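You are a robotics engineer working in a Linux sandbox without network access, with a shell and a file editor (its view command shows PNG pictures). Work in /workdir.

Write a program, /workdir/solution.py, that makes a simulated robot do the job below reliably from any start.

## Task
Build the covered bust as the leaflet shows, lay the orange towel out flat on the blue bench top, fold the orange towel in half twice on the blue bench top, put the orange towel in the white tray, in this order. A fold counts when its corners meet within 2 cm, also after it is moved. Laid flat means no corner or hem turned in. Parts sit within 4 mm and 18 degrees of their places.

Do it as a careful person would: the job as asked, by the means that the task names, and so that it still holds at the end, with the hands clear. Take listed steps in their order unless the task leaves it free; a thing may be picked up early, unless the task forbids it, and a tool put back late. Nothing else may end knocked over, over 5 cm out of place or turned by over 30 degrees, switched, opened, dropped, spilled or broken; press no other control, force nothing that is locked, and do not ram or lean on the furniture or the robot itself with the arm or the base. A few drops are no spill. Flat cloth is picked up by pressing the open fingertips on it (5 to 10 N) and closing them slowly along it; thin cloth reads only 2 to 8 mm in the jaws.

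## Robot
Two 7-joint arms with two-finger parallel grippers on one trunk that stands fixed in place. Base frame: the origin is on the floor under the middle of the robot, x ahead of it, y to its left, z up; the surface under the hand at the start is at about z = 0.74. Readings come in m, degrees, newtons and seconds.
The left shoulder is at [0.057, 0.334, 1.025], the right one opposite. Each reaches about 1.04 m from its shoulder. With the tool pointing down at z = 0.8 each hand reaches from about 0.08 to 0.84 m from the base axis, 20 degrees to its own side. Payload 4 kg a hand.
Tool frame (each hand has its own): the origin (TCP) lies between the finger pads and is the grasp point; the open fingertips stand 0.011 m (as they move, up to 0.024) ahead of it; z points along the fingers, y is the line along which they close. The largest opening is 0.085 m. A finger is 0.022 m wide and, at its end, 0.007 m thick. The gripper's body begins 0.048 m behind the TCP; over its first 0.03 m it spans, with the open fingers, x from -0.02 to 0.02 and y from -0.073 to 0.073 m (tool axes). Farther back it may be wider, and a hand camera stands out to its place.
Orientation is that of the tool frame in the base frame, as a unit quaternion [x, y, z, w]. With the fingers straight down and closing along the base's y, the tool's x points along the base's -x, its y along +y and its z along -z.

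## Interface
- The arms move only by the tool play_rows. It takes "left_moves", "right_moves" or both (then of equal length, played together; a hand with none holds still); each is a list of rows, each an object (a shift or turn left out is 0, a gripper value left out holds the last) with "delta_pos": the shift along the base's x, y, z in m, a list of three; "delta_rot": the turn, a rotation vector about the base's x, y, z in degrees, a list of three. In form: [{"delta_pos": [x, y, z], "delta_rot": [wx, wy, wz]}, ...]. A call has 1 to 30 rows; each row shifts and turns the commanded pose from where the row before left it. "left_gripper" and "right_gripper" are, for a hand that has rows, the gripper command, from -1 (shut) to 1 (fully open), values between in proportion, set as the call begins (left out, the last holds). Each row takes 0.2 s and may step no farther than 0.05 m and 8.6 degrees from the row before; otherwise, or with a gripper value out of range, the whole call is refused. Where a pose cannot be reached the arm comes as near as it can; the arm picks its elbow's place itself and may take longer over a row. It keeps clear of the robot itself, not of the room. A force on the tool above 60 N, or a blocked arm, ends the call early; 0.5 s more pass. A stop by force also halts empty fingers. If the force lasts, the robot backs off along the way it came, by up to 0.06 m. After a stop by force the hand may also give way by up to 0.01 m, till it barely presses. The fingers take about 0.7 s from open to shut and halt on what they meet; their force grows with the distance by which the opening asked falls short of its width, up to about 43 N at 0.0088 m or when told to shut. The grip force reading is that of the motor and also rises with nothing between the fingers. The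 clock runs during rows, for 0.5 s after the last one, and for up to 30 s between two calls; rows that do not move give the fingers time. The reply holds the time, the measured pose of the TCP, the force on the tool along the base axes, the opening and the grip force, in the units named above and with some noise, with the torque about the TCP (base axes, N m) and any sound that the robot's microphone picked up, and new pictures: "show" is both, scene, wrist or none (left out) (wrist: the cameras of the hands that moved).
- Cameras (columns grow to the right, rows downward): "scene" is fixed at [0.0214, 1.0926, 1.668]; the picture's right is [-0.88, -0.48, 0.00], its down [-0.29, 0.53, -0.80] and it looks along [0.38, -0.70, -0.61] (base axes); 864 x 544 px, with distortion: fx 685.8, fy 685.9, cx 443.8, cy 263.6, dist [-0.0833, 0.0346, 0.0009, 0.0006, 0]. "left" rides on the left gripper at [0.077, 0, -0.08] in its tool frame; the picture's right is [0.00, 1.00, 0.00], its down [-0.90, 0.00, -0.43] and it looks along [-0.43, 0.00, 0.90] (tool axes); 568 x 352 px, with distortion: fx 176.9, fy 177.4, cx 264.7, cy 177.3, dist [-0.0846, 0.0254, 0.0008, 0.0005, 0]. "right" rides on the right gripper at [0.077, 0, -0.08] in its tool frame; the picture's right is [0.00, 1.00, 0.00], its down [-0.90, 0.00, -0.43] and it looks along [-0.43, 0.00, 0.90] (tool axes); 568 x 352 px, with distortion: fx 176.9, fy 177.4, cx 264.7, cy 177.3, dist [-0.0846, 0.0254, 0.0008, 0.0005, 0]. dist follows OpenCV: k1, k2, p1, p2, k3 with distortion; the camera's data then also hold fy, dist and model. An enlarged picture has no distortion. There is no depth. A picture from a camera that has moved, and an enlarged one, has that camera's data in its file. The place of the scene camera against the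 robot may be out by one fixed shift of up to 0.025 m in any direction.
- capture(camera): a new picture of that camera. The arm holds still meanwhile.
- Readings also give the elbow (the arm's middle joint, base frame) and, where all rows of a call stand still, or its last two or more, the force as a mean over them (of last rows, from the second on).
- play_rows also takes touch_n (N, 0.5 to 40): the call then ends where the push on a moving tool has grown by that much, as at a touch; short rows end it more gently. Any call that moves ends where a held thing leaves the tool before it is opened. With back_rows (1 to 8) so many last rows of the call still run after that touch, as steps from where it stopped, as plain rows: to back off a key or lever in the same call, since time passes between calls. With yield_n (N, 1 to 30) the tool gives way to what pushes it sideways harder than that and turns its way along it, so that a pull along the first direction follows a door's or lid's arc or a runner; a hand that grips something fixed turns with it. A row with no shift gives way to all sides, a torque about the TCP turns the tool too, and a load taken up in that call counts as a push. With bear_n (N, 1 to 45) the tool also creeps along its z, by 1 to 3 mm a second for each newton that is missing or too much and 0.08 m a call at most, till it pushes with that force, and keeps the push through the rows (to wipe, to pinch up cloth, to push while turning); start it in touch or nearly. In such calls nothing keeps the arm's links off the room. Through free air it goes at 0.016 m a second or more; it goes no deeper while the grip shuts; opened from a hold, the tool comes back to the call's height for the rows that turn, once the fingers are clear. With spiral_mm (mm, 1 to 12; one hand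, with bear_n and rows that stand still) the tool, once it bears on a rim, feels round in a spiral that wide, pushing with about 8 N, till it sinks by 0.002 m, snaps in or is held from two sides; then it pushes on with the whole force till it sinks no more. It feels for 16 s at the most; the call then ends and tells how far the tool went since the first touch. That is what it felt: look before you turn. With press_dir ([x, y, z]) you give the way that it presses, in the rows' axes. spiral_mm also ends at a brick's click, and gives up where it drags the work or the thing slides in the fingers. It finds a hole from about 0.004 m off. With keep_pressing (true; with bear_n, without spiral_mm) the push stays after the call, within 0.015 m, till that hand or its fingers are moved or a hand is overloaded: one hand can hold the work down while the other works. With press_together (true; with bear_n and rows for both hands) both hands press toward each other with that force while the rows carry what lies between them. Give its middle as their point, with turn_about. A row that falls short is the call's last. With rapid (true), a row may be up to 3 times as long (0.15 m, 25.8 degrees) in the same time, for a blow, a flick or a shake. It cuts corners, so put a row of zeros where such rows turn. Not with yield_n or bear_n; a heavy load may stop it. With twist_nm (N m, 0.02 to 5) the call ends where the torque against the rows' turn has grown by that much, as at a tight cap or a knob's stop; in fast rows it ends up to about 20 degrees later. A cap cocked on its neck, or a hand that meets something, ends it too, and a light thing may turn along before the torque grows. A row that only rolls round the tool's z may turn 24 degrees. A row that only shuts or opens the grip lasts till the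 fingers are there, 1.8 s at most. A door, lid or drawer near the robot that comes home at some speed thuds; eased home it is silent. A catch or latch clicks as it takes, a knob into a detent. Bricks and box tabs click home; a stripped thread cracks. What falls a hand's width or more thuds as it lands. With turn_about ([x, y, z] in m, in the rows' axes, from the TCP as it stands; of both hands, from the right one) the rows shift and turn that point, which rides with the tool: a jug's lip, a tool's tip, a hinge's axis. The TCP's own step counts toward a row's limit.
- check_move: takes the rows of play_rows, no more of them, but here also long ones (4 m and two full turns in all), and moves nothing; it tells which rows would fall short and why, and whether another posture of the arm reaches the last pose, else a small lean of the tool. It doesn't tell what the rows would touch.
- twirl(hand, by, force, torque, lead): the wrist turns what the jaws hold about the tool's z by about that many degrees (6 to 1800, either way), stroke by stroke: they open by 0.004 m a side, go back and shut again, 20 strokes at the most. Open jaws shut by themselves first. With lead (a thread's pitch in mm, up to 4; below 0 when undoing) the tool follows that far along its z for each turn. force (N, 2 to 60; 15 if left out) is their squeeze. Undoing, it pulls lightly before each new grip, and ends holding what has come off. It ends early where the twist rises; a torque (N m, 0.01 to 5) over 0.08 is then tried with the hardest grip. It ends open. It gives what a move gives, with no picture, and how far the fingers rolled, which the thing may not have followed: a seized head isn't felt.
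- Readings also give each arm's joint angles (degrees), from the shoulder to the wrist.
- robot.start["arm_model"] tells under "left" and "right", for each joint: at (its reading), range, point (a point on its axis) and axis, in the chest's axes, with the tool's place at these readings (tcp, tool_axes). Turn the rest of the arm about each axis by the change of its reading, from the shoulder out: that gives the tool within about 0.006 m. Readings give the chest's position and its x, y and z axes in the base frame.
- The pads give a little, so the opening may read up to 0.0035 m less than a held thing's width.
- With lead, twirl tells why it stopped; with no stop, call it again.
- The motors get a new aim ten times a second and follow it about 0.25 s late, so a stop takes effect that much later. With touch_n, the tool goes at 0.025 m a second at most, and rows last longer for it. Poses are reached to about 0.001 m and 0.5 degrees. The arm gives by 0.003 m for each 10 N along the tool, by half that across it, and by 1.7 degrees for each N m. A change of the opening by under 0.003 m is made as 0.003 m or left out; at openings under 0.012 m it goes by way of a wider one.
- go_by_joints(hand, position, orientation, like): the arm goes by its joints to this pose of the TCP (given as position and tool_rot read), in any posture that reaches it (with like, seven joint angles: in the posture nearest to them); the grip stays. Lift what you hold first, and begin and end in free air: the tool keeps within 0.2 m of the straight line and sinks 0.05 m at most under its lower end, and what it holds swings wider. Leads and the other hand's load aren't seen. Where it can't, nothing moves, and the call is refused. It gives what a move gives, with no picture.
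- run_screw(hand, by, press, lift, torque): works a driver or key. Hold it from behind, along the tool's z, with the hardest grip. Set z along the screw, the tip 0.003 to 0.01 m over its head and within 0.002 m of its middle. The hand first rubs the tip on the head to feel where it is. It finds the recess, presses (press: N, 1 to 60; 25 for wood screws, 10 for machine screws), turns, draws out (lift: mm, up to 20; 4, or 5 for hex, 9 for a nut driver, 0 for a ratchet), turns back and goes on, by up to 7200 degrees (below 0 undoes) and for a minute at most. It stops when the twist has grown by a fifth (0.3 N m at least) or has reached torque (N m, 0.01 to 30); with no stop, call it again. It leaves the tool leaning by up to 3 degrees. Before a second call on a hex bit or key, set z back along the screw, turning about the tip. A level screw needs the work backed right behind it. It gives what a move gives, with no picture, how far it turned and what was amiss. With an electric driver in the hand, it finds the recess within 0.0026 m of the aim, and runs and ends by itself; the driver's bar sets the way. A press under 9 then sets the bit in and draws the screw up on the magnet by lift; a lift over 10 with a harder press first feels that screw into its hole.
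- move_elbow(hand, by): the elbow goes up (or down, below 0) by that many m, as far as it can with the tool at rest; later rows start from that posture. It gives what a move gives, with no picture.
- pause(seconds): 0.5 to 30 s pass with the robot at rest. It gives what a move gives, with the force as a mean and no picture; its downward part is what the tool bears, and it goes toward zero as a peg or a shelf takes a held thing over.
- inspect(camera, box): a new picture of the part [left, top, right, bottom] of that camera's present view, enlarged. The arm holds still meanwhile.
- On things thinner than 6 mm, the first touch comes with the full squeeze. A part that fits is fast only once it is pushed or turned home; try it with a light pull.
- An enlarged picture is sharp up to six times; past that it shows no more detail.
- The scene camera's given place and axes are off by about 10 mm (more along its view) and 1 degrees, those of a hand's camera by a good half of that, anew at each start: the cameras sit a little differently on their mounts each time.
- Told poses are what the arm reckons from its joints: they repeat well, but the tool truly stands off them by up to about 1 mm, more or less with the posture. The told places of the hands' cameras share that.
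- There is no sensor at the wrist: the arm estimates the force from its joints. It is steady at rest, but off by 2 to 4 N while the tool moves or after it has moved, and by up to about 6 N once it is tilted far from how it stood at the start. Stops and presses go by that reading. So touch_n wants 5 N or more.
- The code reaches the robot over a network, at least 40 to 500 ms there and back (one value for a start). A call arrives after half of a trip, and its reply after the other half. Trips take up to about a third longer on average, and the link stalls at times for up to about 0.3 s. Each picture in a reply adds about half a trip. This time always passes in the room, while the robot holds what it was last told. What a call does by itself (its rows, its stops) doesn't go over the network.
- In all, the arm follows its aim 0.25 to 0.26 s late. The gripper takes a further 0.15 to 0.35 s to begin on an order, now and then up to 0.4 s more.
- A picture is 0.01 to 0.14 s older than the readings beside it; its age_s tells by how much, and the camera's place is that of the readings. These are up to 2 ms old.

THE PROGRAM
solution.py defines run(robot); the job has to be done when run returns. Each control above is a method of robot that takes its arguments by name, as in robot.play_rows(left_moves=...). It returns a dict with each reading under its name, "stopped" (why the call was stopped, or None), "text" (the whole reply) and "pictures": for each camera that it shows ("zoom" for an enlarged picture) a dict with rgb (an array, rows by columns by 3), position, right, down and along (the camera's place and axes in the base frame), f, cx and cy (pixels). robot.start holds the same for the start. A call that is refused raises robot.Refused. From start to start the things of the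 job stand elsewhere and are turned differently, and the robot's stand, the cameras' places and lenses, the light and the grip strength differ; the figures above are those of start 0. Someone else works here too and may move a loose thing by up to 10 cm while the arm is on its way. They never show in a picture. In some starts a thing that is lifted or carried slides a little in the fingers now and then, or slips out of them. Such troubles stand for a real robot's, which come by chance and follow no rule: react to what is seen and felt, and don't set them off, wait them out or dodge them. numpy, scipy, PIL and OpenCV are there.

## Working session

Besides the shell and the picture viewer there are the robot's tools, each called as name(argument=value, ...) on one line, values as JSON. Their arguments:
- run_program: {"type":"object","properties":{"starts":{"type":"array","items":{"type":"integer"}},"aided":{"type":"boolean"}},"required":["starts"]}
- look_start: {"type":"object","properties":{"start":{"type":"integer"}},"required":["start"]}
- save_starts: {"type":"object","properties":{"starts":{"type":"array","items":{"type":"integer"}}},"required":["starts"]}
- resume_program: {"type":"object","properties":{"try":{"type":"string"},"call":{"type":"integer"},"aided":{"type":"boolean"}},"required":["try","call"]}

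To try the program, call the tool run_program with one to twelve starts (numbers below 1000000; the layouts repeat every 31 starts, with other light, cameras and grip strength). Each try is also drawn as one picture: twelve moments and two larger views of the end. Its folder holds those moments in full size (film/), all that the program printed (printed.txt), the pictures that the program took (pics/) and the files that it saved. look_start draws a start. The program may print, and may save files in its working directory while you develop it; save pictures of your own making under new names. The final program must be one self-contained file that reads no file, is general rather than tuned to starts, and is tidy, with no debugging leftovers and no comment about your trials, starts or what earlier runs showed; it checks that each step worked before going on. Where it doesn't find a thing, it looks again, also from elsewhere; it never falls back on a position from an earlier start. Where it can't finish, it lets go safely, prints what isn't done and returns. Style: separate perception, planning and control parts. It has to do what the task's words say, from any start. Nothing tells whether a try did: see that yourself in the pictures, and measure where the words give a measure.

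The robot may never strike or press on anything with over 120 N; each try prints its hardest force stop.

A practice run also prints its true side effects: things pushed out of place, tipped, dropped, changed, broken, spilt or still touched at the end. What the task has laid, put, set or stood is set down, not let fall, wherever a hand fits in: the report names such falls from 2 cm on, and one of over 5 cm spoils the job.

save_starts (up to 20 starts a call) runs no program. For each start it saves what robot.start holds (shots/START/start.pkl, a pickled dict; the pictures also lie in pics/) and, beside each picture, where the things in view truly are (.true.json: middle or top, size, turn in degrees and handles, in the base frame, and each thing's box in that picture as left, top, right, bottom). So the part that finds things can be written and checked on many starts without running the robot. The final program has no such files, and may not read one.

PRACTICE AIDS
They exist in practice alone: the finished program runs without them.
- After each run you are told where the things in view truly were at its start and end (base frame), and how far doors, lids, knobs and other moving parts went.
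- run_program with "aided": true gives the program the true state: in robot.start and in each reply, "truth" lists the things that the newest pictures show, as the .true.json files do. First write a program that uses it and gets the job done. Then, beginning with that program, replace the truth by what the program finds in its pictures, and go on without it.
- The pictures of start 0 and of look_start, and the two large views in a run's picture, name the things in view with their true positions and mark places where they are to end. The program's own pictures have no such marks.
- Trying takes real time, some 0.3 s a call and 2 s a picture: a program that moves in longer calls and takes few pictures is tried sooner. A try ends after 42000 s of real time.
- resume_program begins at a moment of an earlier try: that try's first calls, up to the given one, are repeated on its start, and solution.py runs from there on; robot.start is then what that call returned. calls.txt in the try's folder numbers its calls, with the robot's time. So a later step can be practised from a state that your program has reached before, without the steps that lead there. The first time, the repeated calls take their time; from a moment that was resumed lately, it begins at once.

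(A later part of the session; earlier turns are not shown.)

View /workdir/view/a.png

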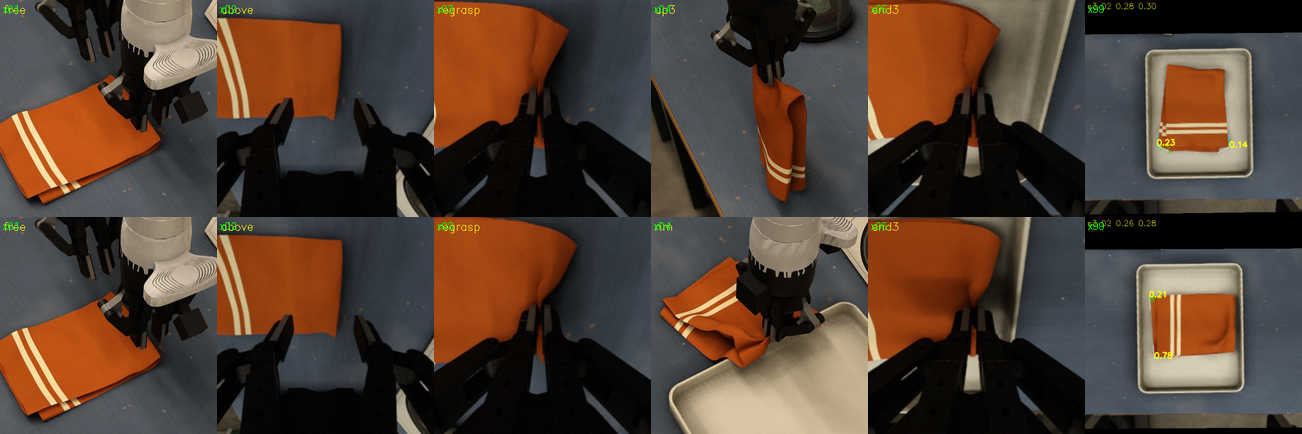

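```bash
cd /workdir && ls && wc -l src/*.py dev/*.py && cat mk.sh
```

```text
dev
mk.sh
pics
runs
shots
solution.py
src
start0
tools
view
    71 src/00_head.py
   142 src/10_camera.py
   217 src/20_things.py
    89 src/25_bench.py
   102 src/30_cloth.py
   228 src/40_plan.py
   173 src/45_cloth_plan.py
   150 src/50_control.py
    72 src/55_work.py
   244 src/60_bust.py
   168 src/70_towel.py
    10 dev/b1.py
    10 dev/b2.py
    18 dev/b3.py
    32 dev/c1.py
    33 dev/c2.py
    34 dev/c3.py
    63 dev/cal.py
    19 dev/cv.py
     7 dev/d1.py
    55 dev/dbg.py
    24 dev/e1.py
    25 dev/e2.py
     3 dev/e3.py
    13 dev/e4.py
     7 dev/e5.py
    19 dev/e6.py
   115 dev/lib0.py
    45 dev/model.py
    31 dev/model2.py
    20 dev/runv.py
  1656 dev/sol.py
    32 dev/stats.py
    17 dev/surv.py
    16 dev/t1.py
    38 dev/t10.py
    18 dev/t2.py
    10 dev/t3.py
    23 dev/t4.py
    20 dev/t5.py
    11 dev/t6.py
     9 dev/t7.py
    15 dev/t8.py
    25 dev/t9.py
    95 dev/tl.py
   110 dev/x.py
  4334 total
#!/bin/bash
cd /workdir; cat src/*.py > dev/sol.py; cat src/*.py dev/dbg.py > solution.py; for f in "$@"; do cat dev/$f.py >> solution.py; done; python3 -c "import ast;ast.parse(open('solution.py').read())"
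```

```bash
cd /workdir && cat src/00_head.py src/10_camera.py src/25_bench.py
```

```text
"""Build the covered dog bust, spread and fold the orange towel, and put it in the white tray.

The file has four parts:
  perception  turns the hand cameras' pictures into places and shapes,
  planning    chooses grasps and paths from those,
  control     moves the arms and reads them,
  job         runs the steps in their order and checks each of them.
Lengths are in metres and angles in degrees, in the robot's base frame.
"""
from collections import namedtuple
from functools import cached_property
from itertools import combinations, islice, product

import cv2
import numpy as np
from scipy.ndimage import maximum_filter1d
from scipy.optimize import least_squares
from scipy.spatial import ConvexHull, cKDTree
from scipy.spatial.transform import Rotation

BENCH_Z = 0.74
SIDE = {"left": 1, "right": -1}
UP = np.array([0.0, 0.0, 1.0])


class Trouble(Exception):
    """A step that cannot be finished."""


def wrap(angle, period=360.0):
    return (angle + period / 2) % period - period / 2


def heading(vector):
    return float(np.degrees(np.arctan2(vector[1], vector[0])))


def direction(angle):
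    return np.array([np.cos(np.radians(angle)), np.sin(np.radians(angle))])


def turned(points, angle):
    """Points (x, y or x, y, z) turned about the vertical."""
    points = np.array(points, float)
    c, s = direction(angle)
    points[..., :2] = points[..., :2] @ np.array([[c, s], [-s, c]])
    return points


def unit(vector):
    return vector / max(np.linalg.norm(vector), 1e-9)


def at_height(xy, height):
    """The point that lies so high over the bench."""
    return np.array([xy[0], xy[1], BENCH_Z + height])


def tool_rotation(attitude):
    """Attitude is (yaw, lean to x, lean to y); all zero has the fingers down, closing along y."""
    yaw, lean_x, lean_y = attitude
    return (Rotation.from_rotvec([lean_y, -lean_x, 0], degrees=True)
            * Rotation.from_euler("z", yaw, degrees=True) * Rotation.from_quat([0, 1, 0, 0]))


def tool_attitude(rotation, near_yaw):
    x, y, z = rotation.apply(UP)
    lean = np.degrees(np.arctan2(np.hypot(x, y), -z)) * unit(np.array([x, y]))
    yaw = heading((Rotation.from_rotvec([-lean[1], lean[0], 0], degrees=True) * rotation).apply([-1, 0, 0]))
    return np.array([near_yaw + wrap(yaw - near_yaw), *lean])


# ======================================================================================
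# Perception: cameras
# ======================================================================================

CAMERA_PLACE = np.array([0.077, 0.0, -0.08])
CAMERA_AXES = np.array([[0.0, -0.903, -0.43], [1.0, 0.0, 0.0], [0.0, -0.43, 0.903]])

# Tests on redness, yellowness and lightness against the bench top.
MATERIALS = {
    "bench": lambda red, yellow, light: (yellow < 0.06) & (red < 0.06),
    "clear": lambda red, yellow, light: (yellow < 0.17) & (red < 0.08),
    "tint": lambda red, yellow, light: (yellow - red > 0.055) & (red < 0.07) & (yellow < 0.22),
    "stone": lambda red, yellow, light: ((yellow - red > 0.105) & (yellow > 0.17) & (red > 0.05) & (red < 0.3)
                                         & (light > -1.0)),
    "black": lambda red, yellow, light: (red > 0.08) & (red < 0.3) & (yellow - red < 0.14) & (light < 0.1),
    "white": lambda red, yellow, light: (red > 0.08) & (red < 0.3) & (yellow - red < 0.14) & (light > 0.4),
    "wood": lambda red, yellow, light: (red > 0.3) & (yellow < 0.9) & (yellow - red < 0.2),
    "brass": lambda red, yellow, light: (yellow > 0.7) & (red < 0.6 * yellow),
    "orange": lambda red, yellow, light: (red > 0.6) & (yellow > 0.8),
    "cloth": lambda red, yellow, light: (red > 0.43) & (yellow > 0.42),
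    "stripe": lambda red, yellow, light: (red <= 0.43) & (yellow > 0.2) & (light > 0.1),
}


def disc(width):
    return cv2.getStructuringElement(cv2.MORPH_ELLIPSE, (width, width))


class View:
    """An enlarged picture of a hand camera, corrected for the camera's seat on its mount and its colour cast."""

    def __init__(self, picture, mount, bench_tone=0.0):
        self.picture, self.bench_tone = picture, bench_tone
        self.rgb = np.ascontiguousarray(picture["rgb"], np.uint8)
        self.f = picture["f"]
        self.middle = np.array([picture["cx"], picture["cy"]])
        told = np.stack([picture["right"], picture["down"], picture["along"]], axis=1)
        self.origin = np.asarray(picture["position"]) + told @ mount[:3]
        self.axes = told @ Rotation.from_rotvec(mount[3:]).as_matrix()

    @cached_property
    def tone(self):
        """Logarithms of red over green, green over blue and brightness, each less the bench's."""
        red, green, blue = np.log(cv2.GaussianBlur(self.rgb.astype(np.float32), (0, 0), 1.2) + 3).transpose(2, 0, 1)
        return np.dstack([red - green, green - blue, green]) - np.float32(self.bench_tone)

    def shows(self, material, least=5):
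        """Mask of the patches of that material that are at least so many pixels wide."""
        mask = MATERIALS[material](*self.tone.transpose(2, 0, 1)).astype(np.uint8)
        return cv2.morphologyEx(mask, cv2.MORPH_OPEN, disc(least))

    def project(self, points):
        local = (np.asarray(points) - self.origin) @ self.axes
        return local[..., :2] / np.maximum(local[..., 2:], 1e-3) * self.f + self.middle

    def rays(self, pixels):
        flat = (np.asarray(pixels) - self.middle) / self.f
        rays = np.concatenate([flat, np.ones_like(flat[..., :1])], axis=-1) @ self.axes.T
        return rays / np.linalg.norm(rays, axis=-1, keepdims=True)

    def pixel_size(self, point):
        return (point - self.origin) @ self.axes[:, 2] / self.f

    def on_level(self, pixels, height=0.0):
        """Where the pixels' rays meet the level so high over the bench."""
        rays = self.rays(pixels)
        return self.origin[:2] + rays[..., :2] * (BENCH_Z + height - self.origin[2]) / rays[..., 2:]


def find_bench_tone(pictures):
    """The commonest tone among the bluer pixels, which is that of the bench top."""
    tones = np.concatenate([View(picture, np.zeros(6)).tone[::6, ::6].reshape(-1, 3) for picture in pictures])
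    blueness = -tones[:, :2].sum(axis=1)
    return np.median(tones[blueness > np.percentile(blueness, 85) - 0.08], axis=0)


def find_specks(rgb):
    """Pixels of the small light marks on a plain surface."""
    plain = cv2.medianBlur(rgb, 21).astype(np.float32)
    window = np.ones((15, 15), np.uint8)
    spread = (cv2.dilate(plain, window) - cv2.erode(plain, window)) / (plain + 15)
    even = spread.max(axis=2) < 0.16
    if not even.any():
        return np.zeros((0, 2))
    lift = (cv2.GaussianBlur(rgb[..., 0].astype(np.float32), (0, 0), 1.0) - plain[..., 0]) / (plain[..., 0] + 15)
    limit = max(0.09, 7 * np.median(np.abs(lift[even])))
    count, labels, stats, _ = cv2.connectedComponentsWithStats((lift > limit).astype(np.uint8))
    specks = []
    for label in range(1, count):
        left, top, width, height, area = stats[label]
        if not 3 <= area <= 200 or max(width, height) > 20:
            continue
        v, u = np.nonzero(labels[top:top + height, left:left + width] == label)
        v, u = v + top, u + left
        if even[v, u].all() and min(u.min(), v.min()) > 0 and u.max() < rgb.shape[1] - 1 and v.max() < rgb.shape[0] - 1:
            weight = np.maximum(lift[v, u] - 0.4 * lift[v, u].max(), 0)
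            specks.append([u @ weight / weight.sum(), v @ weight / weight.sum()])
    return np.reshape(specks, (-1, 2))


def fit_mount(stations):
    """The camera's shift and turn on its mount that make the bench's specks agree from all stations.

    A station is a list of pictures from one pose. Where too few specks agree, the camera is taken to sit as told.
    """
    seen = [[(picture, find_specks(np.ascontiguousarray(picture["rgb"], np.uint8))) for picture in pictures]
            for pictures in stations]
    seen = [station for station in seen if sum(len(specks) for _, specks in station) >= 5]
    couples = [(i, j) for i in range(len(seen)) for j in range(i)]

    def places(mount):
        return [np.concatenate([View(picture, mount).on_level(specks) for picture, specks in station])
                for station in seen]

    def misfit(mount):
        spots = places(mount)
        gaps = np.concatenate([(spots[i][a] - spots[j][b]).ravel() for i, j, a, b in matches])
        return np.r_[gaps / 0.0005, mount[:3] / 0.005, mount[3:] / 0.01]

    mount, matches = np.zeros(6), []
    spots = places(mount)
    for i, j in couples:
        shifts = spots[i][:, None] - spots[j][None]
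        a, b = np.nonzero(np.linalg.norm(shifts, axis=2) < 0.035)
        if len(a):
            agree = np.linalg.norm(shifts[a, b][:, None] - shifts[a, b][None], axis=2) < 0.003
            best = agree[agree.sum(axis=1).argmax()]
            if best.sum() >= 7:
                matches.append((i, j, a[best], b[best]))
    if len(matches) < 3:
        return np.zeros(6)
    for gate in (0.004, 0.003, 0.002):
        mount = least_squares(misfit, mount, loss="cauchy", x_scale=0.001).x
        spots, matches = places(mount), []
        for i, j in couples:
            gaps, nearest = cKDTree(spots[j]).query(spots[i])
            matches.append((i, j, np.nonzero(gaps < gate)[0], nearest[gaps < gate]))
    if sum(len(match[2]) for match in matches) < 40:
        return np.zeros(6)
    return least_squares(misfit, mount, loss="soft_l1", x_scale=0.001).x

# ======================================================================================
# Perception: the plan of the bench
# ======================================================================================


class Grid:
    """A raster over the bench; rows run along x and columns along y."""

    def __init__(self, low, high, cell):
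        self.low, self.cell = np.array(low, float), cell
        self.shape = tuple(np.round((np.array(high) - self.low) / cell).astype(int))

    def spots(self, mask):
        return self.low + np.argwhere(mask) * self.cell

    def outline(self, contour):
        return self.low + contour.reshape(-1, 2)[:, ::-1] * self.cell

    def sample(self, image, spots):
        cells = np.clip(np.round((np.asarray(spots) - self.low) / self.cell).astype(int), 0, np.array(self.shape) - 1)
        return image[cells[..., 0], cells[..., 1]]

    def disc(self, width):
        return disc(int(width / self.cell) | 1)

    def draw(self, view, image, height=0.0):
        """What the view's image shows on the level so high over the bench."""
        basis = np.c_[[0, self.cell, 0], [self.cell, 0, 0], at_height(self.low, height) - view.origin]
        matrix = np.array([[view.f, 0, view.middle[0]], [0, view.f, view.middle[1]], [0, 0, 1]]) @ view.axes.T @ basis
        drawn = cv2.warpPerspective(image, matrix, self.shape[::-1], flags=cv2.WARP_INVERSE_MAP | cv2.INTER_NEAREST)
        rows, columns = np.ogrid[:self.shape[0], :self.shape[1]]
        drawn[matrix[2, 0] * columns + matrix[2, 1] * rows + matrix[2, 2] < 0.02] = 0
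        return drawn

    def share(self, views, material, height=0.0):
        """For each cell, the share of the views that take it in and show that material there."""
        seen = sum(self.draw(view, np.ones(view.rgb.shape[:2], np.uint8), height) for view in views)
        return sum(self.draw(view, view.shows(material), height) for view in views) / np.maximum(seen, 1)


class BenchPlan:
    """Where the bench top, the tray, the leaflet and the towel are."""

    def __init__(self, views):
        self.views = views
        self.grid = grid = Grid((0.15, -0.95), (1.25, 0.95), 0.005)
        bare = cv2.morphologyEx((grid.share(views, "clear") > 0.15).astype(np.uint8), cv2.MORPH_OPEN, disc(5))
        if not bare.any():
            raise Trouble("the bench top was not found")
        self.top = cv2.fillPoly(np.zeros_like(bare), [cv2.convexHull(max(contours_of(bare), key=cv2.contourArea))], 1)
        self.towel = self.top & (grid.share(views, "orange", 0.01) > 0.5)
        white = grid.share(views, "white", 0.015)
        pale = white + grid.share(views, "stone", 0.015)
        covered = cv2.morphologyEx(self.top & (1 - bare) & (white > 0.3), cv2.MORPH_CLOSE, grid.disc(0.02))
        self.tray, self.in_tray = None, np.zeros_like(bare)
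        solid = cv2.morphologyEx(self.top & (1 - bare) & (pale > 0.6), cv2.MORPH_CLOSE, grid.disc(0.01))
        solid = cv2.morphologyEx(solid, cv2.MORPH_OPEN, grid.disc(0.08))
        for contour in contours_of(solid):
            middle, sides, angle = cv2.minAreaRect(grid.outline(contour).astype(np.float32))
            if np.abs(np.sort(sides) - [0.23, 0.28]).max() < 0.04 and cv2.contourArea(contour) * grid.cell ** 2 > 0.05:
                self.tray = np.r_[middle, angle + 90 * (sides[0] < sides[1])]
                self.in_tray = cv2.dilate(cv2.fillPoly(np.zeros_like(bare), [contour], 1), grid.disc(0.03))
        self.leaflet = np.zeros_like(bare)
        for contour in contours_of(cv2.morphologyEx(covered & (1 - self.in_tray), cv2.MORPH_OPEN, grid.disc(0.015))):
            if cv2.contourArea(contour) * grid.cell ** 2 > 0.008:
                cv2.fillPoly(self.leaflet, [contour], 1)

    def columns(self):
        """The leaflet and the tray as obstacles. The leaflet leans back from its foot."""
        rim = [self.grid.outline(contour[::4]) for contour in contours_of(self.leaflet)]
        columns = [[*spot, 0.012, BENCH_Z + 0.27] for spots in rim for spot in spots]
        if self.tray is not None:
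            spots = placed([[x, y, 0] for x in np.linspace(-0.12, 0.12, 7) for y in np.linspace(-0.095, 0.095, 6)], self.tray)
            columns += [[*spot[:2], 0.025, BENCH_Z + 0.03] for spot in spots]
        return np.reshape(columns, (-1, 4))

    def room(self, spots):
        """How far the spots are from the bench's edge and from the towel."""
        free = self.top & (1 - self.towel)
        return self.grid.sample(cv2.distanceTransform(free, cv2.DIST_L2, 5), spots) * self.grid.cell

    def patches(self, material):
        """The middles of the small patches of that material on the bench."""
        mask = cv2.erode(self.top, disc(5)) & (self.grid.share(self.views, material, 0.015) > 0.5)
        mask &= 1 - (self.in_tray | cv2.dilate(self.leaflet, disc(3)))
        return [self.grid.outline(contour).mean(axis=0) for contour in contours_of(cv2.morphologyEx(mask, cv2.MORPH_OPEN, disc(3)))
                if 0.0003 < cv2.contourArea(contour) * self.grid.cell ** 2 < 0.005]
```

```bash
cd /workdir && cat src/30_cloth.py
```

```text
# ======================================================================================
# Perception: the towel
# ======================================================================================

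TOWEL_WIDTH, TOWEL_LENGTH = 0.275, 0.38  # the stripes run beside the short hems
# hems: the directions of the two edges that leave the tip; striped: which of them has the stripes beside it;
# score: how much it looks like one of the towel's own corners rather than the end of a fold
Corner = namedtuple("Corner", "tip hems striped score")


class Cloth:
    """The towel's outline and stripes, as a view from above shows them."""

    def __init__(self, view, near, height=0.002):
        self.grid = grid = Grid(near[:2] - 0.35, near[:2] + 0.35, 0.001)
        orange, stripes = (grid.draw(view, view.shows(material, 1), height) for material in ("cloth", "stripe"))
        body = cv2.morphologyEx(orange, cv2.MORPH_OPEN, grid.disc(0.008))
        near_body = cv2.dilate(cv2.morphologyEx(body, cv2.MORPH_CLOSE, grid.disc(0.045)), grid.disc(0.01))
        patches = contours_of(cv2.medianBlur(cv2.morphologyEx((orange | stripes) & near_body, cv2.MORPH_CLOSE, disc(5)), 3))
        patch = max(patches, key=cv2.contourArea, default=np.zeros((1, 1, 2), np.int32))
        self.mask = cv2.fillPoly(np.zeros_like(orange), [patch], 1)
        self.stripes = self.mask & stripes
        self.outline = grid.outline(patch)
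        self.area = self.mask.sum() * grid.cell ** 2
        self.middle = grid.spots(self.mask).mean(axis=0)
        in_sight = cv2.erode(grid.draw(view, np.ones(view.rgb.shape[:2], np.uint8), height), disc(9), borderValue=0)
        self.whole = bool(grid.sample(in_sight, self.outline).all())

    def edge(self, index, way, start, end):
        """The outline's points between those distances from one of its points, going that way round."""
        points = self.outline[(index + way * np.arange(int(2 * end / self.grid.cell))) % len(self.outline)]
        far = np.maximum.accumulate(np.linalg.norm(points - points[0], axis=1))
        return points[(far >= min(start, far[-1])) & (far <= end)]

    @cached_property
    def corners(self):
        """The points of the outline, the likest to one of the towel's own corners first."""
        ahead, behind = (np.roll(self.outline, steps, axis=0) for steps in (-18, 18))
        bulge = np.linalg.norm((ahead + behind) / 2 - self.outline, axis=1) * self.grid.sample(self.mask, (ahead + behind) / 2)
        peaks = np.nonzero((bulge > 0.007) & (bulge == maximum_filter1d(bulge, 31, mode="wrap")))[0]
        peaks = peaks[np.diff(peaks, prepend=-9) > 8]
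        return sorted(map(self.corner_at, peaks), key=lambda corner: -corner.score)

    def corner_at(self, index):
        tip = self.outline[index]
        edges = [self.edge(index, way, 0.004, 0.026) for way in (1, -1)]
        hems = np.array([unit(edge[len(edge) // 2:].mean(axis=0) - edge[:len(edge) // 2 + 1].mean(axis=0)) for edge in edges])
        bend = np.degrees(np.arccos(np.clip(hems[0] @ hems[1], -1, 1)))
        blunt = 0.0
        if 30 < bend < 150:
            reach = np.linalg.solve(np.c_[hems[0], -hems[1]], edges[1].mean(axis=0) - edges[0].mean(axis=0))[0]
            blunt = np.linalg.norm(edges[0].mean(axis=0) + reach * hems[0] - tip)

        def striped(along, inside):
            spots = np.array(list(product(np.linspace(*along, 12), np.linspace(*inside, 12))))
            return [self.grid.sample(self.stripes, tip + spots @ order).mean() for order in (hems, hems[::-1])]

        crossing = striped((0.022, 0.05), (0.004, 0.022))
        score = (np.exp(-((bend - 90) / 35) ** 2 - (blunt / 0.008) ** 2) * min(max(crossing) / 0.35 + 0.05, 1)
                 * (1 - min(crossing)) ** 2 * (1 - striped((0.002, 0.018), (0.002, 0.018))[0]) ** 4)
        return Corner(tip, hems, int(np.argmin(crossing)), float(score))

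    def hem_from(self, corner, hem):
        """The outline from the corner on for as long as it runs smoothly, and so still is that hem."""
        index = np.linalg.norm(self.outline - corner.tip, axis=1).argmin()
        points = self.edge(index, 1 - 2 * hem, 0, TOWEL_WIDTH)[::6]
        ways = np.array([heading(b - a) for a, b in zip(points, points[3:])]) - heading(corner.hems[hem])
        kinks = (np.abs(wrap(ways[3:] - ways[:-3])) > 28) | (np.abs(wrap(ways[3:])) > 45)
        return points[:np.argmax(np.r_[kinks, True]) + 4]

    def quadrilateral(self):
        """The four corners in which the outline's straightened sides meet, and how far the outline is off them."""
        corners = cv2.boxPoints(cv2.minAreaRect(self.outline.astype(np.float32))).astype(float)
        for _ in range(3):
            gaps = np.array([distance_to_segment(self.outline, a, b) for a, b in zip(corners, np.roll(corners, -1, axis=0))])
            sides = [self.outline[gaps.argmin(axis=0) == side].astype(np.float32) for side in range(4)]
            if min(map(len, sides)) < 20:
                return corners, np.inf
            lines = [cv2.fitLine(side, cv2.DIST_L1, 0, 1e-4, 1e-4).reshape(2, 2) for side in sides]
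            corners = np.array([a[1] + a[0] * np.linalg.lstsq(np.c_[a[0], -b[0]], b[1] - a[1], rcond=None)[0][0]
                                for a, b in zip(lines[-1:] + lines[:-1], lines)])
        return corners, max(gaps.min(axis=0).max(), cKDTree(self.outline).query(corners)[0].max())

    def lies_flat(self):
        corners, misfit = self.quadrilateral()
        sides = np.sort(np.linalg.norm(corners - np.roll(corners, 1, axis=0), axis=1))
        return misfit < 0.009 and np.abs(sides - np.repeat([TOWEL_WIDTH, TOWEL_LENGTH], 2)).max() < 0.014

    def still_at(self, view, spot):
        """Whether a later view shows the towel round that spot as this one did."""
        spots = spot + np.array(list(product(np.linspace(-0.035, 0.035, 15), repeat=2)))
        orange, bare = (self.grid.sample(self.grid.draw(view, mask, 0.004), spots)
                        for mask in (view.shows("cloth"), view.shows("bench") & (view.tone[..., 2] > -0.6)))
        changed = np.where(self.grid.sample(self.mask, spots), bare, orange)
        return changed.mean() < 0.2


def distance_to_segment(points, start, end):
    shares = np.clip((points - start) @ (end - start) / max((end - start) @ (end - start), 1e-12), 0, 1)
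    return np.linalg.norm(points - start - shares[:, None] * (end - start), axis=1)
```

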